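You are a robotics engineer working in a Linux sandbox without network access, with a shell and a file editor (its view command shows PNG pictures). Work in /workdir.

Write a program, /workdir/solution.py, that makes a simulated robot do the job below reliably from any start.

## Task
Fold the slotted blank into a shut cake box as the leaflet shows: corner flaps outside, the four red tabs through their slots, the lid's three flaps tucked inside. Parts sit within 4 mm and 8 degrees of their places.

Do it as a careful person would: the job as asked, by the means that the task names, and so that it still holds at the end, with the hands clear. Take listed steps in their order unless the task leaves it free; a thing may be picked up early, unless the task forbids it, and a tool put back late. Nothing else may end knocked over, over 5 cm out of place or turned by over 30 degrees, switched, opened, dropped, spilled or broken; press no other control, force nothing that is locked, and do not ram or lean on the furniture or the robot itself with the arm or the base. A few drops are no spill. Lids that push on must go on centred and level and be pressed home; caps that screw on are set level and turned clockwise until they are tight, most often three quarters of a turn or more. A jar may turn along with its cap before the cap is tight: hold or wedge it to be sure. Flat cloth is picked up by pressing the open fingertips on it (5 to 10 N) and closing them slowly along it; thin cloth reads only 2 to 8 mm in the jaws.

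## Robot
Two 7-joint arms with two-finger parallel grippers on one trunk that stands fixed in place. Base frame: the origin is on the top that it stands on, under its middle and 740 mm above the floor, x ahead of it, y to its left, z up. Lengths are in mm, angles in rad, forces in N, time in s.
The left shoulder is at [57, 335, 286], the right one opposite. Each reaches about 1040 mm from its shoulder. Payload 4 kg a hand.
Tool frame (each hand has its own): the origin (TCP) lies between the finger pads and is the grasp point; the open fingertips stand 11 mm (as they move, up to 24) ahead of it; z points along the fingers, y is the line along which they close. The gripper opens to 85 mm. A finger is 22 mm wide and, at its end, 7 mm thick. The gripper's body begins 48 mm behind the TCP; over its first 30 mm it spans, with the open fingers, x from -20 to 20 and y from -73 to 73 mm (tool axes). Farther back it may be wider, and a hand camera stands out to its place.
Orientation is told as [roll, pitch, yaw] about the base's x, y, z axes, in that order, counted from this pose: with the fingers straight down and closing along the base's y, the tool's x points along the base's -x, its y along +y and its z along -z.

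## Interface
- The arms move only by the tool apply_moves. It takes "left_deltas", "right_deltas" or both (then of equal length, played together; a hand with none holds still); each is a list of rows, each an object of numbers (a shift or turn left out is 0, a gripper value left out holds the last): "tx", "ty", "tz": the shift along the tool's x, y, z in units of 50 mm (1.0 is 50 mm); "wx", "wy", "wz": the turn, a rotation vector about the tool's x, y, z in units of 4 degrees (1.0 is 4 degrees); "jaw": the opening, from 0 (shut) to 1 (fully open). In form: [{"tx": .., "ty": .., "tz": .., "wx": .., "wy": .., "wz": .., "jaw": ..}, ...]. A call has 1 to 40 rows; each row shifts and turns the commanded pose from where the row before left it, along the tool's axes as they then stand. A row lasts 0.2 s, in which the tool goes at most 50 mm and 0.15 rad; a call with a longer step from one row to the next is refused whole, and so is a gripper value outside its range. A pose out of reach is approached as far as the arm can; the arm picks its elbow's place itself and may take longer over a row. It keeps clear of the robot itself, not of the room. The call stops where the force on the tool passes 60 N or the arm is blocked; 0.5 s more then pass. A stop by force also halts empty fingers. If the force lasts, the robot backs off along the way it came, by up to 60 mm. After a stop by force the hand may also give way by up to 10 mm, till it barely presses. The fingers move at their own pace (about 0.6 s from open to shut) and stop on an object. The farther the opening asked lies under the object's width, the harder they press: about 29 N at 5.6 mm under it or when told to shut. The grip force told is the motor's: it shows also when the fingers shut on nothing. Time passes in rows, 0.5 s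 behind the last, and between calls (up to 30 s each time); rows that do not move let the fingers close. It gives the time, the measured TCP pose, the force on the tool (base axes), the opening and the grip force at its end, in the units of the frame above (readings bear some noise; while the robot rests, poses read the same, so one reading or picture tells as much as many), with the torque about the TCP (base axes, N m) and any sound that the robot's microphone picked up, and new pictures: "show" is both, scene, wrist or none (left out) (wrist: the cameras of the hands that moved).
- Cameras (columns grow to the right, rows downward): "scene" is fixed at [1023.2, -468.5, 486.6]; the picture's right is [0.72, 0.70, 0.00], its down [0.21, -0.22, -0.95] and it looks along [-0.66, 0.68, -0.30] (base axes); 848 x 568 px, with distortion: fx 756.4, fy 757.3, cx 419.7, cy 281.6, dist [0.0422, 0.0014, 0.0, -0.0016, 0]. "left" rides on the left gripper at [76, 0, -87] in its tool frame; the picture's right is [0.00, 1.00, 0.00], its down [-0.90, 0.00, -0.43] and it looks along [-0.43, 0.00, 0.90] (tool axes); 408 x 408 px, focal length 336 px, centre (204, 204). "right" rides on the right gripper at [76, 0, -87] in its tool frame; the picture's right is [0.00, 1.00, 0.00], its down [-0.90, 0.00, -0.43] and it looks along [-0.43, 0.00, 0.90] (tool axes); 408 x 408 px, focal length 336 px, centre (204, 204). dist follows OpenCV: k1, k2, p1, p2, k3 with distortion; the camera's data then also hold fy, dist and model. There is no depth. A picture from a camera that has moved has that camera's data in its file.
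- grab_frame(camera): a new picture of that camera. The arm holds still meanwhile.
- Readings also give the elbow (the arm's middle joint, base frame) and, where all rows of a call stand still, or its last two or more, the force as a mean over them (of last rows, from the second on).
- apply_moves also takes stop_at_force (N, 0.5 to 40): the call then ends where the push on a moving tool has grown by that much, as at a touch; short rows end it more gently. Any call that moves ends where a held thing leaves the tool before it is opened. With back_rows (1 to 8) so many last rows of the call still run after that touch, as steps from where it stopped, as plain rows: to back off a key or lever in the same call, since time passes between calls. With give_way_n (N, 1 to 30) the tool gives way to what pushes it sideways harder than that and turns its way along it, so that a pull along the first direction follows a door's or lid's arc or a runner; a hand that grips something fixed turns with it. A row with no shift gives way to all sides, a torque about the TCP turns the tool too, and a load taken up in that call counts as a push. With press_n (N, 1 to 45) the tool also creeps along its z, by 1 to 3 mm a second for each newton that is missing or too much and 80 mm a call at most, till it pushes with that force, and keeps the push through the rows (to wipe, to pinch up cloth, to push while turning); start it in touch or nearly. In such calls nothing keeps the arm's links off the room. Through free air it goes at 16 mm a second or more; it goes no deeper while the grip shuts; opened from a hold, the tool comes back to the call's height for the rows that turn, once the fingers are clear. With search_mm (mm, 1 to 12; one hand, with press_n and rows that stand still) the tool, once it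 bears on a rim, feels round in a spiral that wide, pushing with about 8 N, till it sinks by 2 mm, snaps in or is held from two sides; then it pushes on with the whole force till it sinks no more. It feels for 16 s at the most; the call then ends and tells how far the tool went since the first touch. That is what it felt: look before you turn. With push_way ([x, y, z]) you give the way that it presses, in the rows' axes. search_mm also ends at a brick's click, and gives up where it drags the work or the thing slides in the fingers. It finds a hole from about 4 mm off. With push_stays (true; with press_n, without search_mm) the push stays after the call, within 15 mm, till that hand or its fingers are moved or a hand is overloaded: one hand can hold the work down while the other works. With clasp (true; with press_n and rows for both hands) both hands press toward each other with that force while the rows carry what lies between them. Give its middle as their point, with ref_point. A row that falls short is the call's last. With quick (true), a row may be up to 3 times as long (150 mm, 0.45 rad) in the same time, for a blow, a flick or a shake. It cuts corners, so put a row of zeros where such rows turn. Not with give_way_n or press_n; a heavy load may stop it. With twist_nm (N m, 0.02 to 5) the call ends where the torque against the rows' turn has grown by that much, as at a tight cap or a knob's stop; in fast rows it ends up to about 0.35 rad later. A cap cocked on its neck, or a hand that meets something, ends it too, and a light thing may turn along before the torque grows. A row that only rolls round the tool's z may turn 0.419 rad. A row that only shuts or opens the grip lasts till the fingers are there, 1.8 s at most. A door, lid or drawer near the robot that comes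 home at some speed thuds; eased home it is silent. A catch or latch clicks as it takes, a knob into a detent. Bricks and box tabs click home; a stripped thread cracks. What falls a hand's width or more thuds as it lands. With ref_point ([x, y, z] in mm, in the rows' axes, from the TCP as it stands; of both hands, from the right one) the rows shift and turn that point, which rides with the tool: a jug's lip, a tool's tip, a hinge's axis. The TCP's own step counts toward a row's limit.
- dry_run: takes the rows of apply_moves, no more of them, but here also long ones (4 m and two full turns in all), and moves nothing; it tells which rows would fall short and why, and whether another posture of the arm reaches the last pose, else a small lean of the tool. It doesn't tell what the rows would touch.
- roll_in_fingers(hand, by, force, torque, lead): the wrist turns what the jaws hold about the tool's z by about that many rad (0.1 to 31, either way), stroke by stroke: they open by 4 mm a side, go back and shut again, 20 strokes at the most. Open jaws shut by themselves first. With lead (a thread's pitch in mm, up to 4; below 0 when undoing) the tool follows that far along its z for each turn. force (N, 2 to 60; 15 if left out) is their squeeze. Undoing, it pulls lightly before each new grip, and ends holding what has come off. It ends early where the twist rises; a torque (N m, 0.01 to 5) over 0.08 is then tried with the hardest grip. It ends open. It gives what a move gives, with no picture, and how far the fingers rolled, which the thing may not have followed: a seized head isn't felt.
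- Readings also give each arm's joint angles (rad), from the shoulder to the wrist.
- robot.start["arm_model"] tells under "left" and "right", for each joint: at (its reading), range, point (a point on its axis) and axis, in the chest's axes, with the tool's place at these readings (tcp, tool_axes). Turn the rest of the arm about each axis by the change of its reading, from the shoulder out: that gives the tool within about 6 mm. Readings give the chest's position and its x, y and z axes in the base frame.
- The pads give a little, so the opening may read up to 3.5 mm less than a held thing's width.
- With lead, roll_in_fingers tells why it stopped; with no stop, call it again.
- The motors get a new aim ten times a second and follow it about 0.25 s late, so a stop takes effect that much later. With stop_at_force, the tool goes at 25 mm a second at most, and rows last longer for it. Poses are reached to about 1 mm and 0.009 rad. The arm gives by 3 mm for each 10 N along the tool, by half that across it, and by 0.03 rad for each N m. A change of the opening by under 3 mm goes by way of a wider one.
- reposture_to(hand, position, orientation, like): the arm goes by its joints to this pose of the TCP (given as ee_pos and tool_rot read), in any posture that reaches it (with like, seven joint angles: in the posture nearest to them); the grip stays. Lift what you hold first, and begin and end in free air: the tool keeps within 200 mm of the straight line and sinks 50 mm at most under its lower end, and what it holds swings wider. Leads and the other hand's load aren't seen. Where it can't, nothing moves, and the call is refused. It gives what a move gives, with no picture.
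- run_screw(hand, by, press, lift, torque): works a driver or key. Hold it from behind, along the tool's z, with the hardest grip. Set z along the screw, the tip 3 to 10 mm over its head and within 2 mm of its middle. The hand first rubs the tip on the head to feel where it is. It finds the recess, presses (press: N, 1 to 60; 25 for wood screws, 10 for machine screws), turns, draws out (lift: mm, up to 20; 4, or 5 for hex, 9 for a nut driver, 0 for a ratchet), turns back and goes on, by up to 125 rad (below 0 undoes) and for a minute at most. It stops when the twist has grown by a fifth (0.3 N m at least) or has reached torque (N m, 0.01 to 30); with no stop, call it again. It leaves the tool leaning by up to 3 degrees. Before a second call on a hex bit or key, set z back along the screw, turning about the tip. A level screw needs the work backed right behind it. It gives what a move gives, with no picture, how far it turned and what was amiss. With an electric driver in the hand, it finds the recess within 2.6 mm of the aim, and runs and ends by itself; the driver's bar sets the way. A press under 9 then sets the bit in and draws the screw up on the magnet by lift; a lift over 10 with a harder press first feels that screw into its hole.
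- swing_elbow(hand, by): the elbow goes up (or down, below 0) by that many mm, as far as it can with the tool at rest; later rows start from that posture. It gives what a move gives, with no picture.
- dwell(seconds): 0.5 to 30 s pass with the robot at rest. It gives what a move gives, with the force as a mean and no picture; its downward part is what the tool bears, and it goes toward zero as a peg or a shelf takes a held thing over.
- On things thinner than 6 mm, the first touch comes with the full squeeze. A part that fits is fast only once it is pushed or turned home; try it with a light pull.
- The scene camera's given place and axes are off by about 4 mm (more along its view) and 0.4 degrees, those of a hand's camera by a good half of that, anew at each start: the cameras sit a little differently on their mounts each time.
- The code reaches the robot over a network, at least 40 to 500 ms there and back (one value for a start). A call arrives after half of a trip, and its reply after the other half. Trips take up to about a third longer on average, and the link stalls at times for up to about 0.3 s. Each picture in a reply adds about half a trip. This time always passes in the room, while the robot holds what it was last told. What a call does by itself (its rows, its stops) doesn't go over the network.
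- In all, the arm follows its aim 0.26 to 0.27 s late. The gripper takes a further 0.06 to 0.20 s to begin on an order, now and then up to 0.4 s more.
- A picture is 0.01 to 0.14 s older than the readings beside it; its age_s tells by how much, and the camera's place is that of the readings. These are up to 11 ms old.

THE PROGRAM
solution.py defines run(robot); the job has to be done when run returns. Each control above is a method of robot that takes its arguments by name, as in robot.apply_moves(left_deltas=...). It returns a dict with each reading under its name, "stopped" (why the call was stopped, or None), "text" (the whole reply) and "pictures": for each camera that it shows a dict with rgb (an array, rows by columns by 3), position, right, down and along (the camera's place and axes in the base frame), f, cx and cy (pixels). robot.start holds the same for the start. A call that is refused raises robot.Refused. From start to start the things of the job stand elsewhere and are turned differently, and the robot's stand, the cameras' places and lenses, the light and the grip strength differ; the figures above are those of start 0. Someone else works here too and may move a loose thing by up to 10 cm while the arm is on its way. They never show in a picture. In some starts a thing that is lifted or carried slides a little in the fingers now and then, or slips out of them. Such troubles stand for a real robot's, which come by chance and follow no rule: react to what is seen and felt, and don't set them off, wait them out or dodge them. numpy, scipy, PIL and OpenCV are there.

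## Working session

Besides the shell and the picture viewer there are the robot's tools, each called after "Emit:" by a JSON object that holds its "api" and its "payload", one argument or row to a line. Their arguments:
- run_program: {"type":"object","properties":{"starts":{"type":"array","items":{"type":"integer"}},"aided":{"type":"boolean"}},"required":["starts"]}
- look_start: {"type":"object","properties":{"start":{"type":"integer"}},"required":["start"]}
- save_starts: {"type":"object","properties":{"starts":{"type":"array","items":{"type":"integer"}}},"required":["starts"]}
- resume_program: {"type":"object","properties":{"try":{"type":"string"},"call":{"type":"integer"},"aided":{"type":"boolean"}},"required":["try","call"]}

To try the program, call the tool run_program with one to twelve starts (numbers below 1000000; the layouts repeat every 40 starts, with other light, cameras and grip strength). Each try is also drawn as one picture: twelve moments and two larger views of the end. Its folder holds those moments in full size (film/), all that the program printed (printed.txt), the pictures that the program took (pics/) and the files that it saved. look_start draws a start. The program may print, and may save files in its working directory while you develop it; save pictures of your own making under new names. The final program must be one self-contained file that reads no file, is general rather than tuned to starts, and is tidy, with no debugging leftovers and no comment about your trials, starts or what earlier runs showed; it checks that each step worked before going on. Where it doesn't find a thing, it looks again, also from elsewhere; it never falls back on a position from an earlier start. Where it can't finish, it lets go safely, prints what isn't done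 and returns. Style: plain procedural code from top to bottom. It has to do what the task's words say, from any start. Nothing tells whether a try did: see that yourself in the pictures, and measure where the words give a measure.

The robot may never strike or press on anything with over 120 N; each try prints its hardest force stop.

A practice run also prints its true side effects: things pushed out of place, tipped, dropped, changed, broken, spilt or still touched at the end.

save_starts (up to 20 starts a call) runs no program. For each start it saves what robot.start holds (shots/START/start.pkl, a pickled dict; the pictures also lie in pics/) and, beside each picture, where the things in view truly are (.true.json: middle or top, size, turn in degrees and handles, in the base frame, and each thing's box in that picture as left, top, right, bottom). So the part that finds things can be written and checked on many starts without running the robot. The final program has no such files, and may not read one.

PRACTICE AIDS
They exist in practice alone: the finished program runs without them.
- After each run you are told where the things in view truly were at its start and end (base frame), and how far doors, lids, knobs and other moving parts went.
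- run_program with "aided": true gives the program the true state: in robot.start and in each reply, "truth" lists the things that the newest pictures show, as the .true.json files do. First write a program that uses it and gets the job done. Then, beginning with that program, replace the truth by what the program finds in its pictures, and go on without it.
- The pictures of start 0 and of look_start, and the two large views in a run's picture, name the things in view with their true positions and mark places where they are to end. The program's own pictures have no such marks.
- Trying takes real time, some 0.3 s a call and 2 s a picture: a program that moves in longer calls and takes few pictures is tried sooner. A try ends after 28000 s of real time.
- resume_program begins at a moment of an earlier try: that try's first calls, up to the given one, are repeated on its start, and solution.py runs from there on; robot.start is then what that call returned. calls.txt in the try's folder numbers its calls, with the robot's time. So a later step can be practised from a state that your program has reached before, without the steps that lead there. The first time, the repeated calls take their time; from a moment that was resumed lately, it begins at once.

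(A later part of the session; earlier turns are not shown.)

View /workdir/work/sheet0.png

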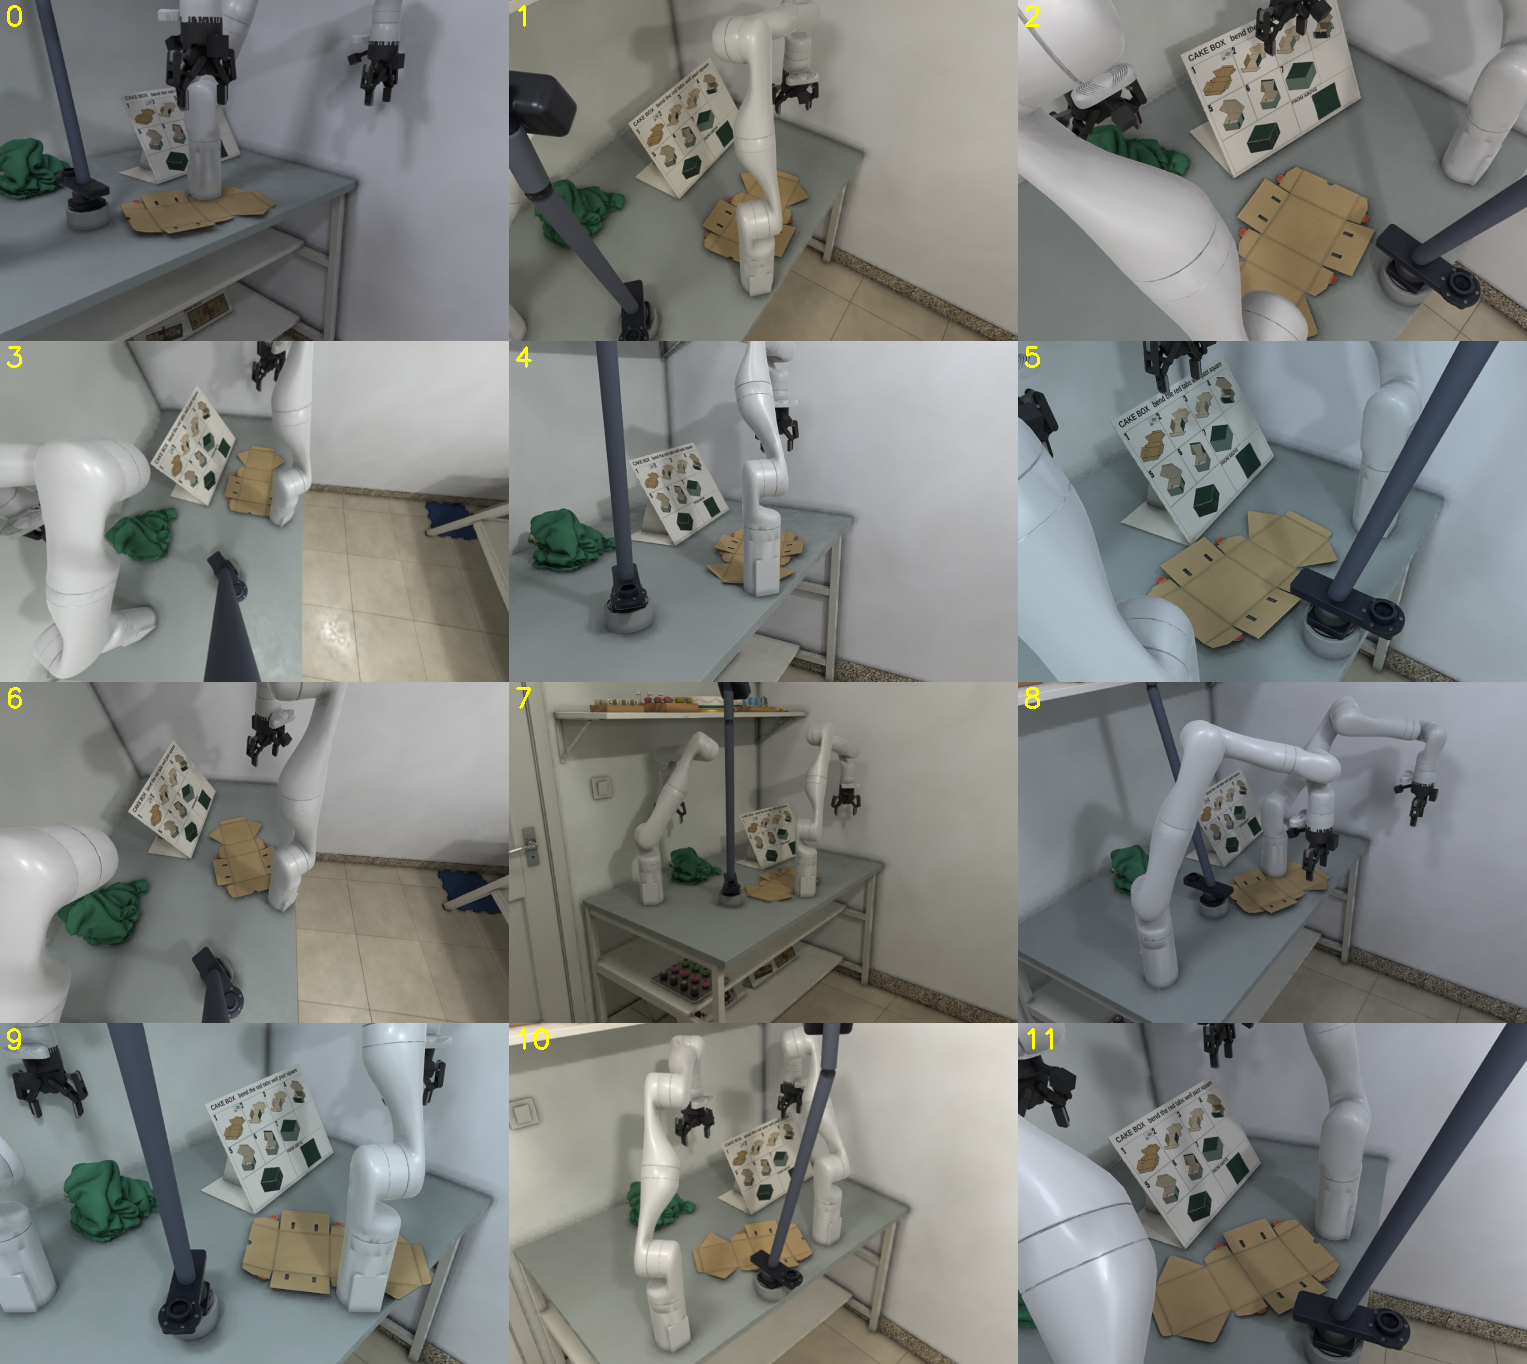

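View /workdir/work/sheet1.png

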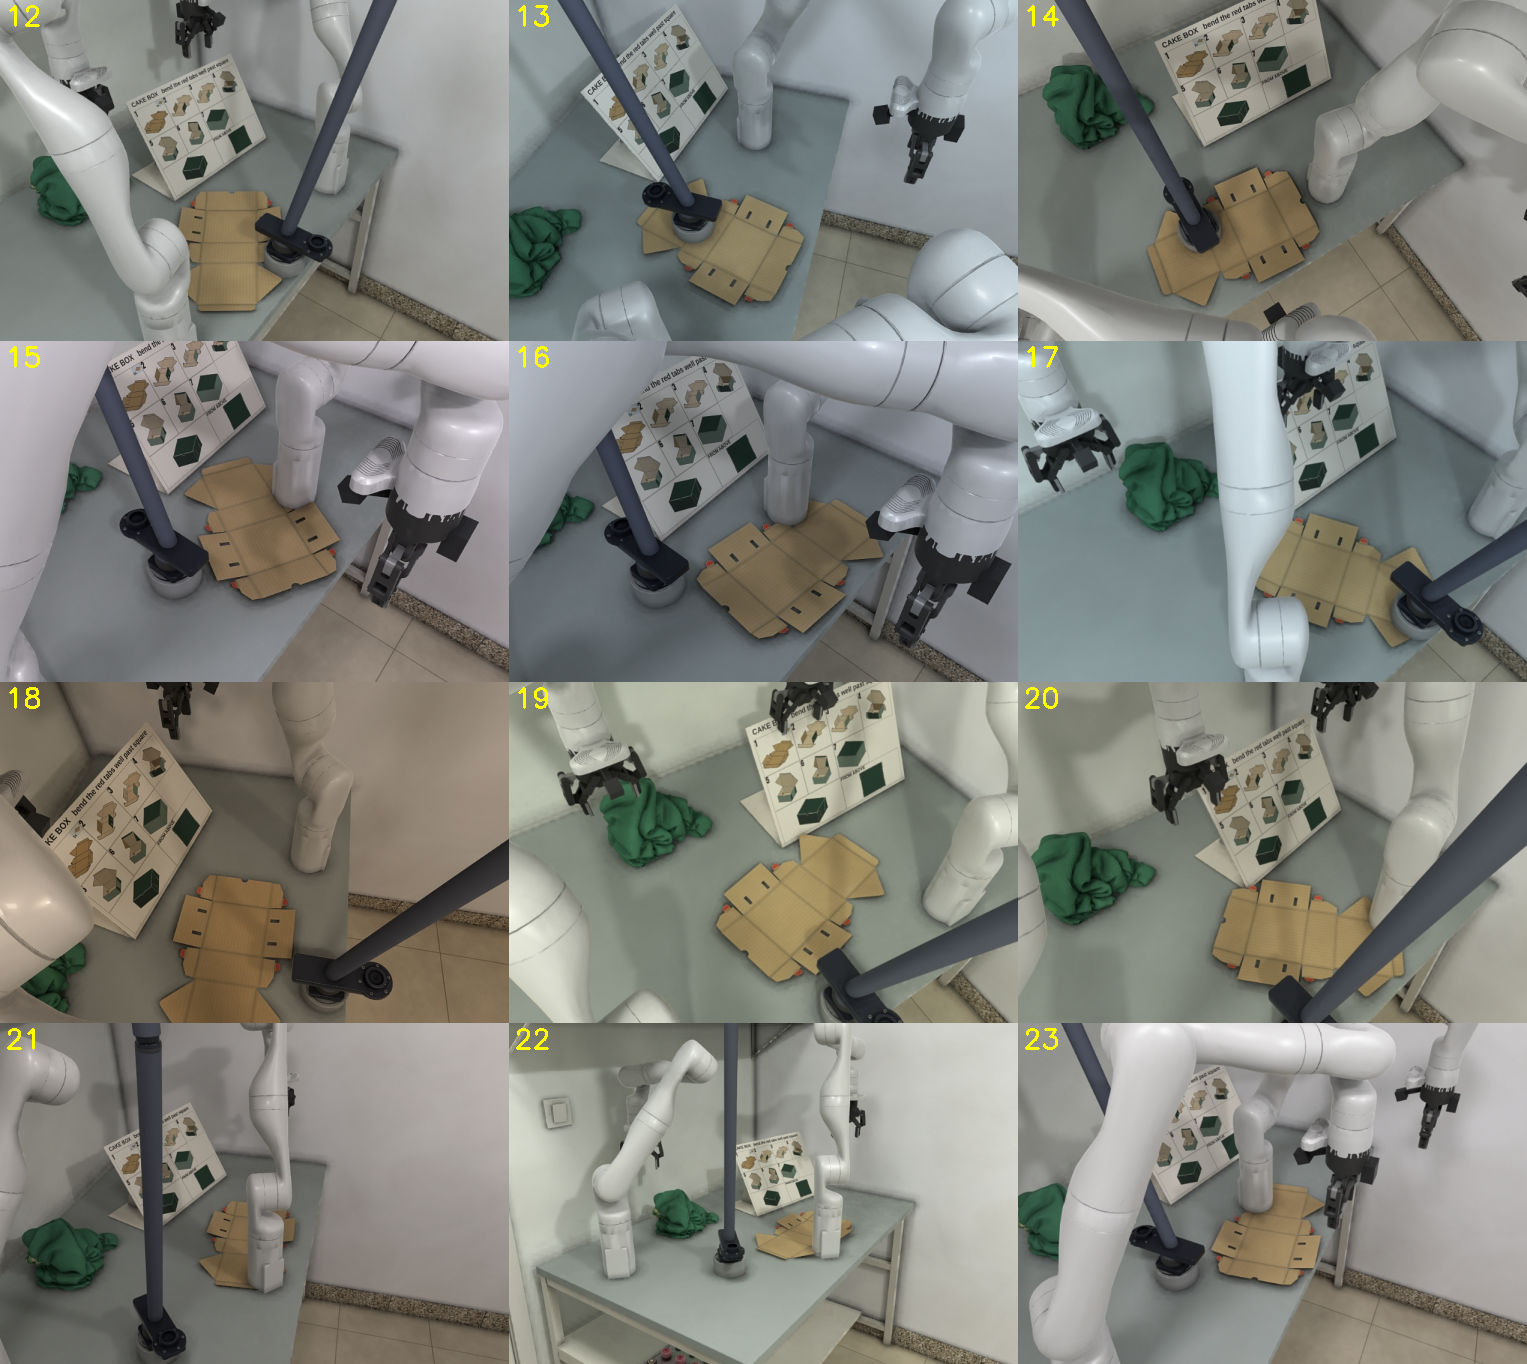

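View /workdir/work/sheet2.png

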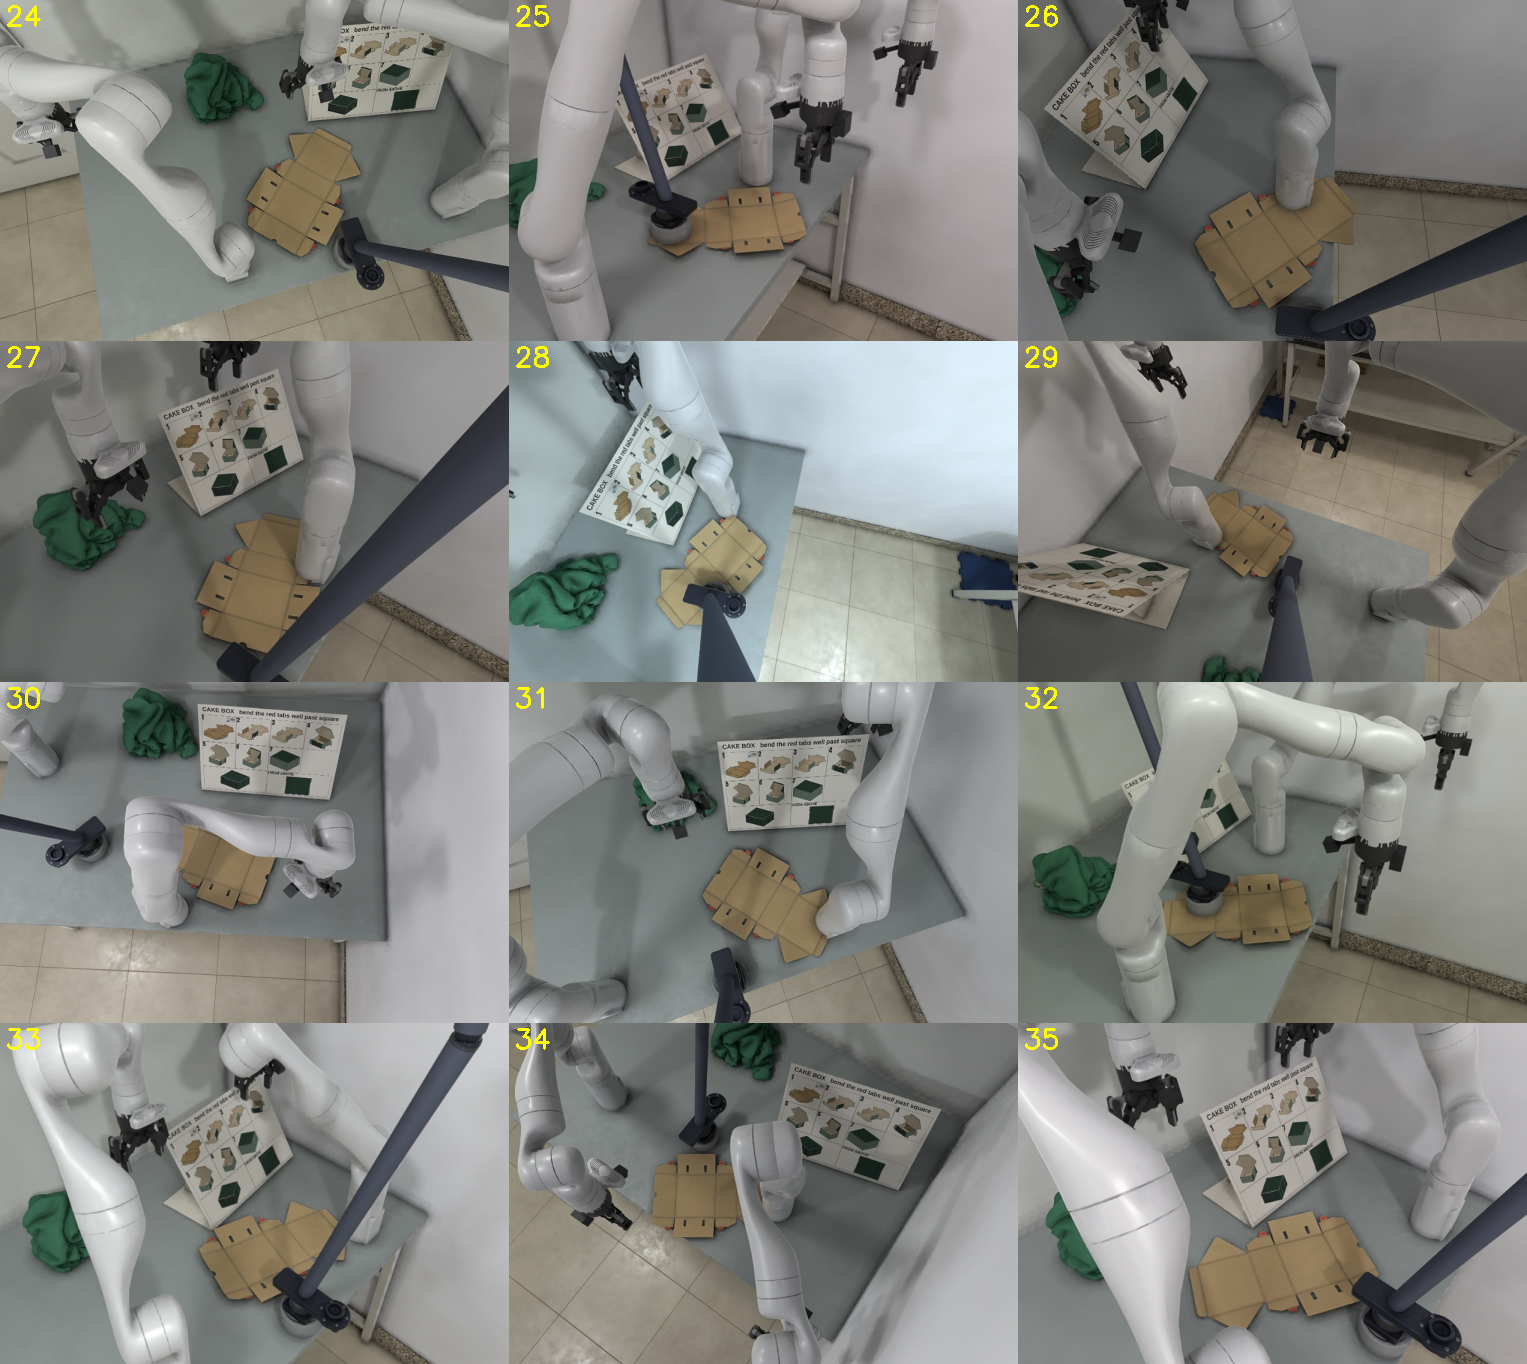

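```bash
cd /workdir; cat > work/lib0.py <<'E'
import numpy as np, cv2, json, time
from scipy.spatial.transform import Rotation as Rot
R_DOWN = np.diag([-1.0, 1.0, -1.0])
STEP_MM, STEP_RAD = 50.0, np.radians(4.0)
CAM_AT = np.array([76.0, 0, -87.0])

def unit(v):
    v = np.asarray(v, float)
    return v / np.linalg.norm(v)

def rot_of(rpy):
    return Rot.from_euler('xyz', rpy).as_matrix() @ R_DOWN

def rpy_of(R):
    return Rot.from_matrix(R @ R_DOWN).as_euler('xyz')

S = {}
def note(r):
    S['last'] = r
    return r
def meas(h):
    r = S['last']
    return np.array(r[h + '_ee_pos'], float), rot_of(r[h + '_tool_rot'])

def rows_to(p0, R0, p1, R1, mm=45.0, rad=0.14, jaw=None):
    rv = Rot.from_matrix(R0.T @ R1).as_rotvec()
    n = int(max(1, np.ceil(np.linalg.norm(p1 - p0) / mm), np.ceil(np.linalg.norm(rv) / rad)))
    rows = []
    R = R0
    dR = Rot.from_rotvec(rv / n).as_matrix()
    for i in range(n):
        t = R.T @ (p1 - p0) / n / STEP_MM
        w = rv / n / STEP_RAD
        row = dict(tx=t[0], ty=t[1], tz=t[2], wx=w[0], wy=w[1], wz=w[2])
        if jaw is not None: row['jaw'] = jaw
        rows.append({k: float(v) for k, v in row.items()})
        R = R @ dR
    return rows

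def go(robot, h, p, R, mm=45.0, rad=0.14, jaw=None, **kw):
    p0, R0 = meas(h)
    rows = rows_to(p0, R0, np.array(p, float), R, mm, rad, jaw)
    for i in range(0, len(rows), 40):
        r = note(robot.apply_moves(**{h + '_deltas': rows[i:i + 40]}, **kw))
        if r['stopped']: break
    return r
def frame(z, x):
    z = unit(z); x = np.asarray(x, float); x = unit(x - z * (x @ z))
    return np.column_stack([x, np.cross(z, x), z])
def look_pose(cam, along, down):
    along = unit(along); down = np.asarray(down, float); down = unit(down - along * (down @ along))
    right = np.cross(down, along)
    C = np.column_stack([right, down, along])
    Ct = np.column_stack([[0, 1, 0], unit([-0.9026, 0, -0.4305]), unit([-0.4305, 0, 0.9026])])
    R = C @ Ct.T
    return np.asarray(cam, float) - R @ CAM_AT, R
E
cat > work/e1.py <<'E'
def run(robot):
    note(robot.start)
    print(json.dumps(robot.start['truth']))
    # leaflet at (487,-317,133) yaw -87 ; box at 220,-12
    def snap(h, cam, along, down):
        p, R = look_pose(cam, along, down)
        try:
            r = note(robot.reposture_to(hand=h, position=p.tolist(), orientation=rpy_of(R).tolist()))
        except robot.Refused as e:
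            print('refused', e); return
        print(r['text'])
        r = note(robot.grab_frame(camera=h))
        print(r.keys())
        print(json.dumps(r['truth']))
    for y in (-200, -317, -420):
        snap('right', [290, y, 270], [1, 0, -0.45], [0, 0, -1])
    snap('right', [330, -200, 250], [1, 0, -0.45], [0, 0, -1])
    snap('right', [340, -300, 250], [1, 0, -0.45], [0, 0, -1])
    snap('right', [240, -70, 520], [0, 0, -1], [1, 0, 0])
    snap('right', [220, -12, 330], [0, 0, -1], [1, 0, 0])
    snap('right', [240, -150, 330], [0, 0, -1], [1, 0, 0])
E
cat work/lib0.py work/e1.py > solution.py
```

```text
(no output)
```

Emit:
{"api": "run_program", "payload": {
  "starts": [19],
  "aided": true
}}

```text
start 19: the program ran to its end; ended at 12 s after 11 calls; force stops 0; side effects: none; picture: runs/004_start19/film.png
truly, at the start (base frame, mm): sturdy cake box middle [220.0, -12.0, 1.0], turned -166.0 degrees; cake box leaflet middle [487.0, -317.0, 133.0], turned -87.0 degrees; green staff t-shirt middle [607.0, 143.0, 44.0], its own corners (two of the hem, then the upper outer ends) [[513.0, 135.0, 4.0], [617.0, 162.0, 2.0], [526.0, 14.0, 12.0], [538.0, 202.0, 1.0]], the middle of its top edge [717.0, 111.0, 5.0], 12% lying open; sturdy cake box left dust flap middle [350.0, -174.0, 6.0], turned to 14.0 degrees (shut 90.0, open 0.0); sturdy cake box front left tab middle [304.0, 90.0, 12.0], turned to 16.0 degrees (shut 84.0, open 0.0); sturdy cake box back left tab middle [342.0, -64.0, 8.0], turned to 16.0 degrees (shut 84.0, open 0.0); sturdy cake box tuck flap middle [282.0, -262.0, 4.0], turned to 16.0 degrees (shut 90.0, open 0.0); sturdy cake box back left corner flap middle [325.0, -82.0, 3.0], turned to 10.0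 degrees (shut 90.0, open 0.0); sturdy cake box front left corner flap middle [280.0, 98.0, 10.0], turned to 10.0 degrees (shut 90.0, open 0.0); sturdy cake box lid middle [265.0, -194.0, 1.0], turned to -0.0 degrees (shut 90.0, open 0.0); sturdy cake box left wall middle [319.0, 13.0, 9.0], turned to 14.0 degrees (shut 90.0, open 0.0); sturdy cake box back wall middle [243.0, -103.0, 1.0], turned to -0.0 degrees (shut 90.0, open 0.0); sturdy cake box right dust flap middle [181.0, -215.0, 6.0], turned to 14.0 degrees (shut 90.0, open 0.0); sturdy cake box front wall middle [198.0, 79.0, 8.0], turned to 12.0 degrees (shut 90.0, open 0.0); sturdy cake box back right corner flap middle [160.0, -123.0, 3.0], turned to 10.0 degrees (shut 90.0, open 0.0)
truly, at the end (base frame, mm): sturdy cake box middle [220.0, -12.0, 1.0], turned -166.0 degrees; sturdy cake box lid middle [265.0, -194.0, 1.0], turned to -0.0 degrees (shut 90.0, open 0.0); sturdy cake box back wall middle [243.0, -103.0, 1.0], turned to -0.0 degrees (shut 90.0, open 0.0); sturdy cake box left dust flap middle [350.0, -174.0, 6.0], turned to 14.0 degrees (shut 90.0, open 0.0); sturdy cake box back left corner flap middle [325.0, -82.0, 3.0], turned to 10.0 degrees (shut 90.0, open 0.0); sturdy cake box back left tab middle [342.0, -64.0, 8.0], turned to 16.0 degrees (shut 84.0, open 0.0); green staff t-shirt middle [607.0, 143.0, 44.0], its own corners (two of the hem, then the upper outer ends) [[513.0, 135.0, 4.0], [617.0, 162.0, 2.0], [526.0, 14.0, 12.0], [538.0, 202.0, 1.0]], the middle of its top edge [717.0, 111.0, 5.0], 12% lying open; sturdy cake box right dust flap middle [181.0, -215.0, 6.0], turned to 14.0 degrees (shut 90.0, open 0.0); sturdy cake box tuck flap middle [282.0, -262.0, 4.0],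 turned to 16.0 degrees (shut 90.0, open 0.0); sturdy cake box back right corner flap middle [160.0, -123.0, 3.0], turned to 10.0 degrees (shut 90.0, open 0.0); sturdy cake box back right tab middle [137.0, -115.0, 8.0], turned to 16.0 degrees (shut 84.0, open 0.0); sturdy cake box left wall middle [319.0, 13.0, 9.0], turned to 14.0 degrees (shut 90.0, open 0.0); sturdy cake box right wall middle [121.0, -36.0, 9.0], turned to 14.0 degrees (shut 90.0, open 0.0); cake box leaflet middle [487.0, -317.0, 133.0], turned -87.0 degrees; sturdy cake box front left tab middle [304.0, 90.0, 12.0], turned to 16.0 degrees (shut 84.0, open 0.0); sturdy cake box front wall middle [198.0, 79.0, 8.0], turned to 12.0 degrees (shut 90.0, open 0.0)
truly, parts that move: sturdy cake box left dust flap turns from 90 (shut) to 0 (open) degrees: 14 at the start, 14 to 14 on the way, 14 at the end; sturdy cake box front left tab turns from 84 (shut) to 0 (open) degrees: 16 at the start, 16 to 16 on the way, 16 at the end; sturdy cake box back left tab turns from 84 (shut) to 0 (open) degrees: 16 at the start, 16 to 16 on the way, 16 at the end; sturdy cake box tuck flap turns from 90 (shut) to 0 (open) degrees: 16 at the start, 16 to 16 on the way, 16 at the end; sturdy cake box back left corner flap turns from 90 (shut) to 0 (open) degrees: 10 at the start, 10 to 10 on the way, 10 at the end; sturdy cake box front left corner flap turns from 90 (shut) to 0 (open) degrees: 10 at the start, 10 to 10 on the way, 10 at the end; sturdy cake box lid turns from 90 (shut) to 0 (open) degrees: -0 at the start, -0 to -0 on the way, -0 at the end; sturdy cake box left wall turns from 90 (shut) to 0 (open) degrees: 14 at the start, 14 to 14 on the way, 14 at the end
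y cake box back left corner flap", "centre": [325.0, -82.0, 3.0], "moves": "turns", "axis": [0.24, -0.97, 0.0], "pivot": [312.0, -87.0, 1.0], "now": 10.0, "shut_open": [90.0, 0.0]}, {"name": "sturdy cake box back left tab", "centre": [342.0, -64.0, 8.0], "moves": "turns", "axis": [0.24, -0.97, 0.0], "pivot": [337.0, -66.0, 6.0], "now": 16.0, "shut_open": [84.0, 0.0]}, {"name": "green staff t-shirt", "centre": [607.0, 143.0, 44.0], "corners": [[516.0, 214.0, 3.0], [542.0, -5.0, 7.0], [691.0, 42.0, 2.0], [670.0, 219.0, 61.0]], "top_z": 144.0, "own_corners": [[513.0, 135.0, 4.0], [617.0, 162.0, 2.0], [526.0, 14.0, 12.0], [538.0, 202.0, 1.0]], "lies_open": 0.12, "neck": [717.0, 111.0, 5.0]}, {"name": "sturdy cake box right dust flap", "centre": [181.0, -215.0, 6.0], "handles": [[153.0, -224.0, 13.0]], "moves": "turns", "axis": [-0.24, 0.97, 0.0], "pivot": [200.0, -209.0, 1.0], "now": 14.0, "shut_open": [90.0, 0.0]}, {"name": "sturdy cake box tuck flap", "centre": [282.0, -262.0, 4.0], "handles": [[282.0, -263.0, 4.0]], "moves": "turns", "axis": [-0.97, -0.24, 0.0], "pivot": [280.0, -252.0, 1.0], "now": 16.0, "shut_open": [90.0, 0.0]}, {"name": "sturdy cake box back right corner flap", "centre": [160.0, -123.0, 3.0], "moves": "turns", "axis": [-0.24, 0.97, 0.0], "pivot": [174.0, -121.0, 1.0], "now": 10.0, "shut_open": [90.0, 0.0]}, {"name": "sturdy cake box back right tab", "centre": [137.0, -115.0, 8.0], "moves": "turns", "axis": [-0.24, 0.97, 0.0], "pivot": [142.0, -114.0, 6.0], "now": 16.0, "shut_open": [84.0, 0.0]}, {"name": "sturdy cake box left wall", "centre": [319.0, 13.0, 9.0], "handles": [[343.0, 19.0, 15.0]], "moves": "turns", "axis": [0.24, -0.97, 0.0], "pivot": [287.0, 5.0, 1.0], "now": 14.0, "shut_open": [90.0, 0.0]}, {"name": "sturdy cake box right wall", "centre":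 [121.0, -36.0, 9.0], "handles": [[97.0, -42.0, 15.0]], "moves": "turns", "axis": [-0.24, 0.97, 0.0], "pivot": [153.0, -28.0, 1.0], "now": 14.0, "shut_open": [90.0, 0.0]}, {"name": "cake box leaflet", "centre": [487.0, -317.0, 133.0], "size": [420.0, 193.0, 265.0], "yaw": -87.0, "tilt": 0, "foot_top_z": [0.0, 265.0]}, {"name": "sturdy cake box front left tab", "centre": [304.0, 90.0, 12.0], "moves": "turns", "axis": [0.23, -0.95, -0.21], "pivot": [299.0, 89.0, 10.0], "now": 16.0, "shut_open": [84.0, 0.0]}, {"name": "sturdy cake box front wall", "centre": [198.0, 79.0, 8.0], "moves": "turns", "axis": [0.97, 0.24, 0.0], "pivot": [205.0, 48.0, 1.0], "now": 12.0, "shut_open": [90.0, 0.0]}]
```

```bash
cd /workdir; ls runs/004_start19 runs/004_start19/pics; cat runs/004_start19/calls.txt; grep -v '^\[' runs/004_start19/printed.txt | head -60
```

```text
runs/004_start19:
calls.txt
film
film.png
pics
printed.txt
solution.py

runs/004_start19/pics:
000_left.json
000_left.png
000_right.json
000_right.png
000_scene.json
000_scene.png
007_right.json
007_right.png
010_right.json
010_right.png
013_right.json
013_right.png
1 4.8 s reposture_to
2 5.2 s grab_frame
3 8.1 s reposture_to
4 8.6 s grab_frame
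5 11.4 s reposture_to
6 11.8 s grab_frame
refused it found no way there; nothing moved
refused it found no way there; nothing moved
refused it found no way there; nothing moved
refused it found no way there; nothing moved
refused it found no way there; nothing moved
time: 4.8
left_ee_pos: [501.1, 209.6, 246.9]
left_tool_rot: [0.0, 0.0, 0.002]
left_wrist_force: [0.7, -0.5, 0.8]
left_torque: [-0.02, 0.0, -0.01]
left_opening: 85.3
left_finger_force: 0.0
left_joint angles: [-0.209, 0.508, -0.737, 1.529, 0.351, 1.243, 2.56]
left_elbow: [255.1, 380.2, 655.8]
right_ee_pos: [270.3, -69.8, 408.4]
right_tool_rot: [-0.002, 0.443, 0.0]
right_wrist_force: [0.3, 0.4, 1.0]
right_torque: [0.02, 0.03, 0.0]
right_opening: 85.3
right_finger_force: 0.1
right_joint angles: [0.073, 0.407, -0.915, 1.274, -0.049, 1.864, 2.145]
right_elbow: [224.0, -324.3, 672.6]
chest position: [-0.1, 0.1, 285.7]
chest axes: [[1.0, 0.0, 0.0], [0.0, 1.0, 0.0], [0.0, 0.0, 1.0]]
dict_keys(['stopped', 'text', 'taken', 'truth', 'pictures'])
time: 8.1
left_ee_pos: [501.2, 209.6, 246.9]
left_tool_rot: [0.0, 0.0, 0.002]
left_wrist_force: [0.2, 0.4, 0.2]
left_torque: [-0.04, -0.01, 0.02]
left_opening: 85.3
left_finger_force: 0.1
left_joint angles: [-0.209, 0.508, -0.737, 1.529, 0.351, 1.243, 2.562]
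left_elbow: [255.1, 380.2, 655.8]
right_ee_pos: [251.7, -12.0, 218.7]
right_tool_rot: [0.004, 0.447, 0.003]
right_wrist_force: [-0.4, -0.5, -0.6]
right_torque: [0.0, -0.02, 0.01]
right_opening: 85.3
right_finger_force: 0.0
right_joint angles: [0.529, 0.49, -0.354, 1.655, -0.18, 1.319, 2.344]
right_elbow: [234.4, -235.5, 659.5]
chest position: [-0.1, 0.1, 285.7]
chest axes: [[1.0, 0.0, 0.0], [0.0, 1.0, 0.0], [0.0, 0.0, 1.0]]
dict_keys(['stopped', 'text', 'taken', 'truth', 'pictures'])
time: 11.4
left_ee_pos: [501.2, 209.5, 247.0]
left_tool_rot: [0.0, 0.0, 0.002]
left_wrist_force: [0.0, 0.6, -0.7]
left_torque: [0.01, -0.05, 0.01]
left_opening: 85.3
left_finger_force: 0.0
left_joint angles: [-0.209, 0.508, -0.737, 1.529, 0.351, 1.243, 2.56]
left_elbow: [255.1, 380.2, 655.8]
right_ee_pos: [270.9, -149.9, 218.8]
right_tool_rot: [0.002, 0.447, 0.002]
right_wrist_force: [-0.6, -0.2, 0.7]
right_torque: [0.02, -0.03, -0.01]
right_opening: 85.3
right_finger_force: 0.1
```

```bash
cd /workdir; python3 -c "
import cv2,numpy as np
ims=[cv2.resize(cv2.imread(f'runs/004_start19/pics/{n}_right.png'),None,fx=2,fy=2,interpolation=cv2.INTER_CUBIC) for n in ['007','010']]
cv2.imwrite('work/v.png',np.hstack(ims))
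import pickle
d=pickle.load(open('shots/2/start.pkl','rb'))
im=d['pictures']['scene']['rgb'][0:310,260:600,::-1]
cv2.imwrite('work/v2.png',cv2.resize(im,None,fx=3.5,fy=3.5,interpolation=cv2.INTER_CUBIC))
"
```

```text
(no output)
```

View /workdir/work/v.png

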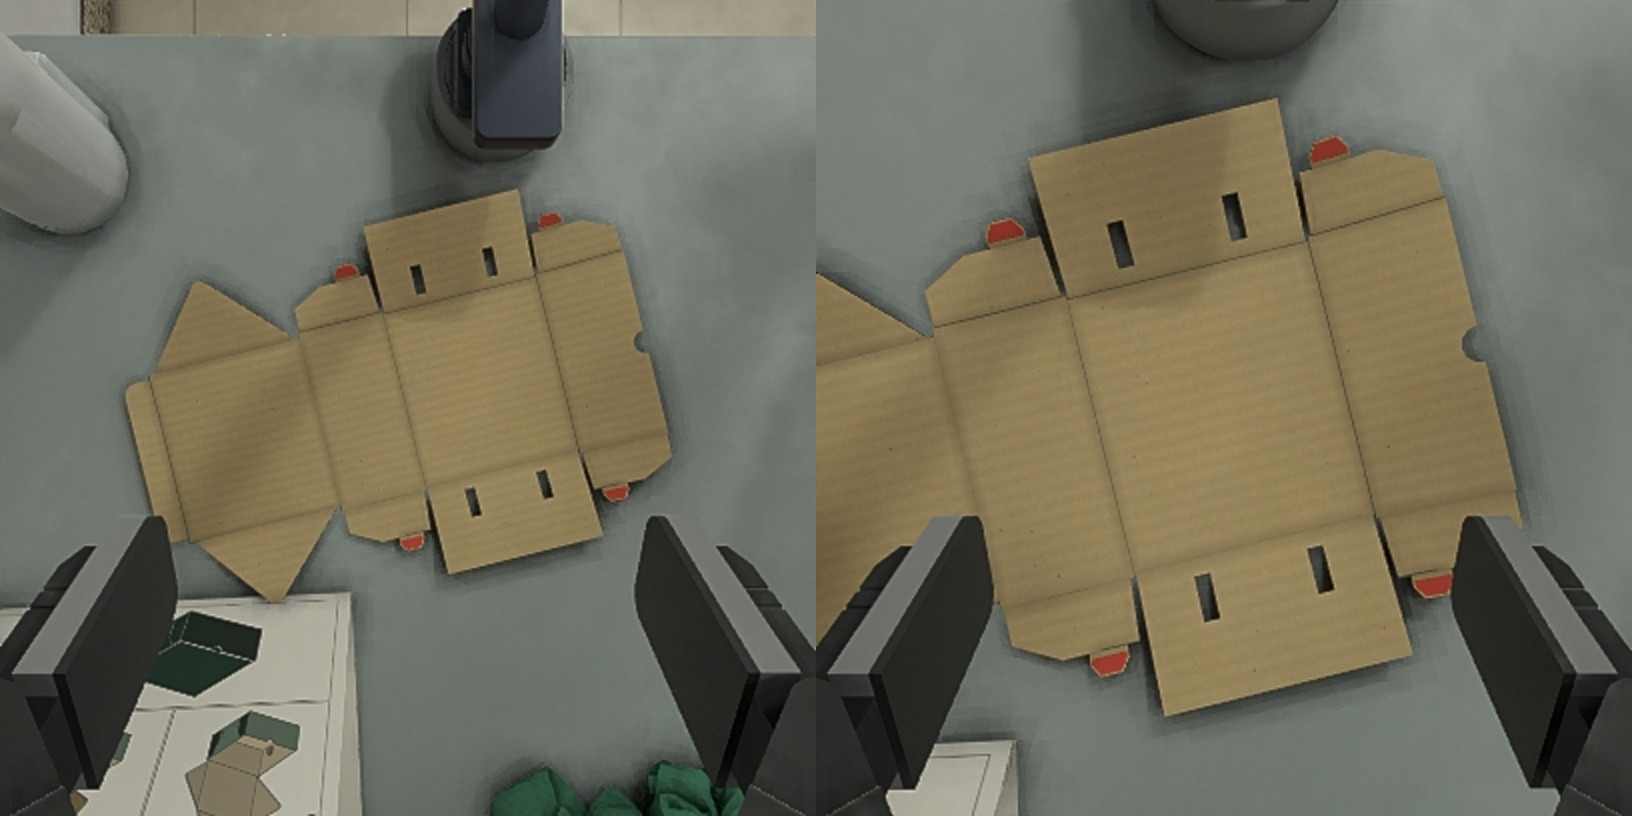

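```bash
cd /workdir; cat > work/e1.py <<'E'
def run(robot):
    note(robot.start)
    def snap(h, cam, along, down):
        p, R = look_pose(cam, along, down)
        try:
            r = note(robot.reposture_to(hand=h, position=p.tolist(), orientation=rpy_of(R).tolist()))
        except robot.Refused as e:
            print('refused', cam, e); return
        r = robot.grab_frame(camera=h)
    for c in ([300,-170,330],[300,-270,330],[300,-370,330],[300,-450,330],[270,-400,260],[270,-300,260],[270,-200,260]):
        snap('right', c, [1, 0, -0.75], [0, 0, 1])
E
cat work/lib0.py work/e1.py > solution.py
```

```text
(no output)
```

Emit:
{"api": "run_program", "payload": {
  "starts": [19]
}}

```text
start 19: the program ran to its end; ended at 22 s after 14 calls; force stops 0; side effects: none; picture: runs/005_start19/film.png
truly, at the start (base frame, mm): sturdy cake box middle [220.0, -12.0, 1.0], turned -166.0 degrees; cake box leaflet middle [487.0, -317.0, 133.0], turned -87.0 degrees; green staff t-shirt middle [607.0, 143.0, 44.0], its own corners (two of the hem, then the upper outer ends) [[513.0, 135.0, 4.0], [617.0, 162.0, 2.0], [526.0, 14.0, 12.0], [538.0, 202.0, 1.0]], the middle of its top edge [717.0, 111.0, 5.0], 12% lying open; sturdy cake box left dust flap middle [350.0, -174.0, 6.0], turned to 14.0 degrees (shut 90.0, open 0.0); sturdy cake box front left tab middle [304.0, 90.0, 12.0], turned to 16.0 degrees (shut 84.0, open 0.0); sturdy cake box back left tab middle [342.0, -64.0, 8.0], turned to 16.0 degrees (shut 84.0, open 0.0); sturdy cake box tuck flap middle [282.0, -262.0, 4.0], turned to 16.0 degrees (shut 90.0, open 0.0); sturdy cake box back left corner flap middle [325.0, -82.0, 3.0], turned to 10.0 degrees (shut 90.0, open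 0.0); sturdy cake box front left corner flap middle [280.0, 98.0, 10.0], turned to 10.0 degrees (shut 90.0, open 0.0); sturdy cake box lid middle [265.0, -194.0, 1.0], turned to -0.0 degrees (shut 90.0, open 0.0); sturdy cake box left wall middle [319.0, 13.0, 9.0], turned to 14.0 degrees (shut 90.0, open 0.0); sturdy cake box back wall middle [243.0, -103.0, 1.0], turned to -0.0 degrees (shut 90.0, open 0.0); sturdy cake box right dust flap middle [181.0, -215.0, 6.0], turned to 14.0 degrees (shut 90.0, open 0.0); sturdy cake box front wall middle [198.0, 79.0, 8.0], turned to 12.0 degrees (shut 90.0, open 0.0); sturdy cake box back right corner flap middle [160.0, -123.0, 3.0], turned to 10.0 degrees (shut 90.0, open 0.0)
truly, at the end (base frame, mm): sturdy cake box middle [220.0, -12.0, 1.0], turned -166.0 degrees; cake box leaflet middle [487.0, -317.0, 133.0], turned -87.0 degrees; sturdy cake box left dust flap middle [350.0, -174.0, 6.0], turned to 14.0 degrees (shut 90.0, open 0.0); green staff t-shirt middle [607.0, 143.0, 44.0], its own corners (two of the hem, then the upper outer ends) [[513.0, 135.0, 4.0], [617.0, 162.0, 2.0], [526.0, 14.0, 12.0], [538.0, 202.0, 1.0]], the middle of its top edge [717.0, 111.0, 5.0], 12% lying open; sturdy cake box tuck flap middle [282.0, -262.0, 4.0], turned to 16.0 degrees (shut 90.0, open 0.0); sturdy cake box lid middle [265.0, -194.0, 1.0], turned to -0.0 degrees (shut 90.0, open 0.0); sturdy cake box back left corner flap middle [325.0, -82.0, 3.0], turned to 10.0 degrees (shut 90.0, open 0.0); sturdy cake box back left tab middle [342.0, -64.0, 8.0], turned to 16.0 degrees (shut 84.0, open 0.0); sturdy cake box back wall middle [243.0, -103.0, 1.0], turned to -0.0 degrees (shut 90.0, open 0.0); sturdy cake box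 right dust flap middle [181.0, -215.0, 6.0], turned to 14.0 degrees (shut 90.0, open 0.0); sturdy cake box left wall middle [319.0, 13.0, 9.0], turned to 14.0 degrees (shut 90.0, open 0.0); sturdy cake box back right corner flap middle [160.0, -123.0, 3.0], turned to 10.0 degrees (shut 90.0, open 0.0); sturdy cake box front left tab middle [304.0, 90.0, 12.0], turned to 16.0 degrees (shut 84.0, open 0.0); sturdy cake box back right tab middle [137.0, -115.0, 8.0], turned to 16.0 degrees (shut 84.0, open 0.0); sturdy cake box front left corner flap middle [280.0, 98.0, 10.0], turned to 10.0 degrees (shut 90.0, open 0.0); sturdy cake box right wall middle [121.0, -36.0, 9.0], turned to 14.0 degrees (shut 90.0, open 0.0)
truly, parts that move: sturdy cake box left dust flap turns from 90 (shut) to 0 (open) degrees: 14 at the start, 14 to 14 on the way, 14 at the end; sturdy cake box front left tab turns from 84 (shut) to 0 (open) degrees: 16 at the start, 16 to 16 on the way, 16 at the end; sturdy cake box back left tab turns from 84 (shut) to 0 (open) degrees: 16 at the start, 16 to 16 on the way, 16 at the end; sturdy cake box tuck flap turns from 90 (shut) to 0 (open) degrees: 16 at the start, 16 to 16 on the way, 16 at the end; sturdy cake box back left corner flap turns from 90 (shut) to 0 (open) degrees: 10 at the start, 10 to 10 on the way, 10 at the end; sturdy cake box front left corner flap turns from 90 (shut) to 0 (open) degrees: 10 at the start, 10 to 10 on the way, 10 at the end; sturdy cake box lid turns from 90 (shut) to 0 (open) degrees: -0 at the start, -0 to -0 on the way, -0 at the end; sturdy cake box left wall turns from 90 (shut) to 0 (open) degrees: 14 at the start, 14 to 14 on the way, 14 at the end
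```

```bash
cd /workdir; python3 -c "
import cv2,numpy as np,glob
fs=sorted(glob.glob('runs/005_start19/pics/*_right.png'))[1:]
print(fs)
ims=[cv2.resize(cv2.imread(f)[::-1,::-1],None,fx=2,fy=2,interpolation=cv2.INTER_CUBIC) for f in fs]
cv2.imwrite('work/v.png',np.vstack([np.hstack([ims[0],ims[2]]),np.hstack([ims[6],ims[4]])]))
"
```

```text
['runs/005_start19/pics/002_right.png', 'runs/005_start19/pics/005_right.png', 'runs/005_start19/pics/007_right.png', 'runs/005_start19/pics/010_right.png', 'runs/005_start19/pics/012_right.png', 'runs/005_start19/pics/015_right.png', 'runs/005_start19/pics/017_right.png']
```

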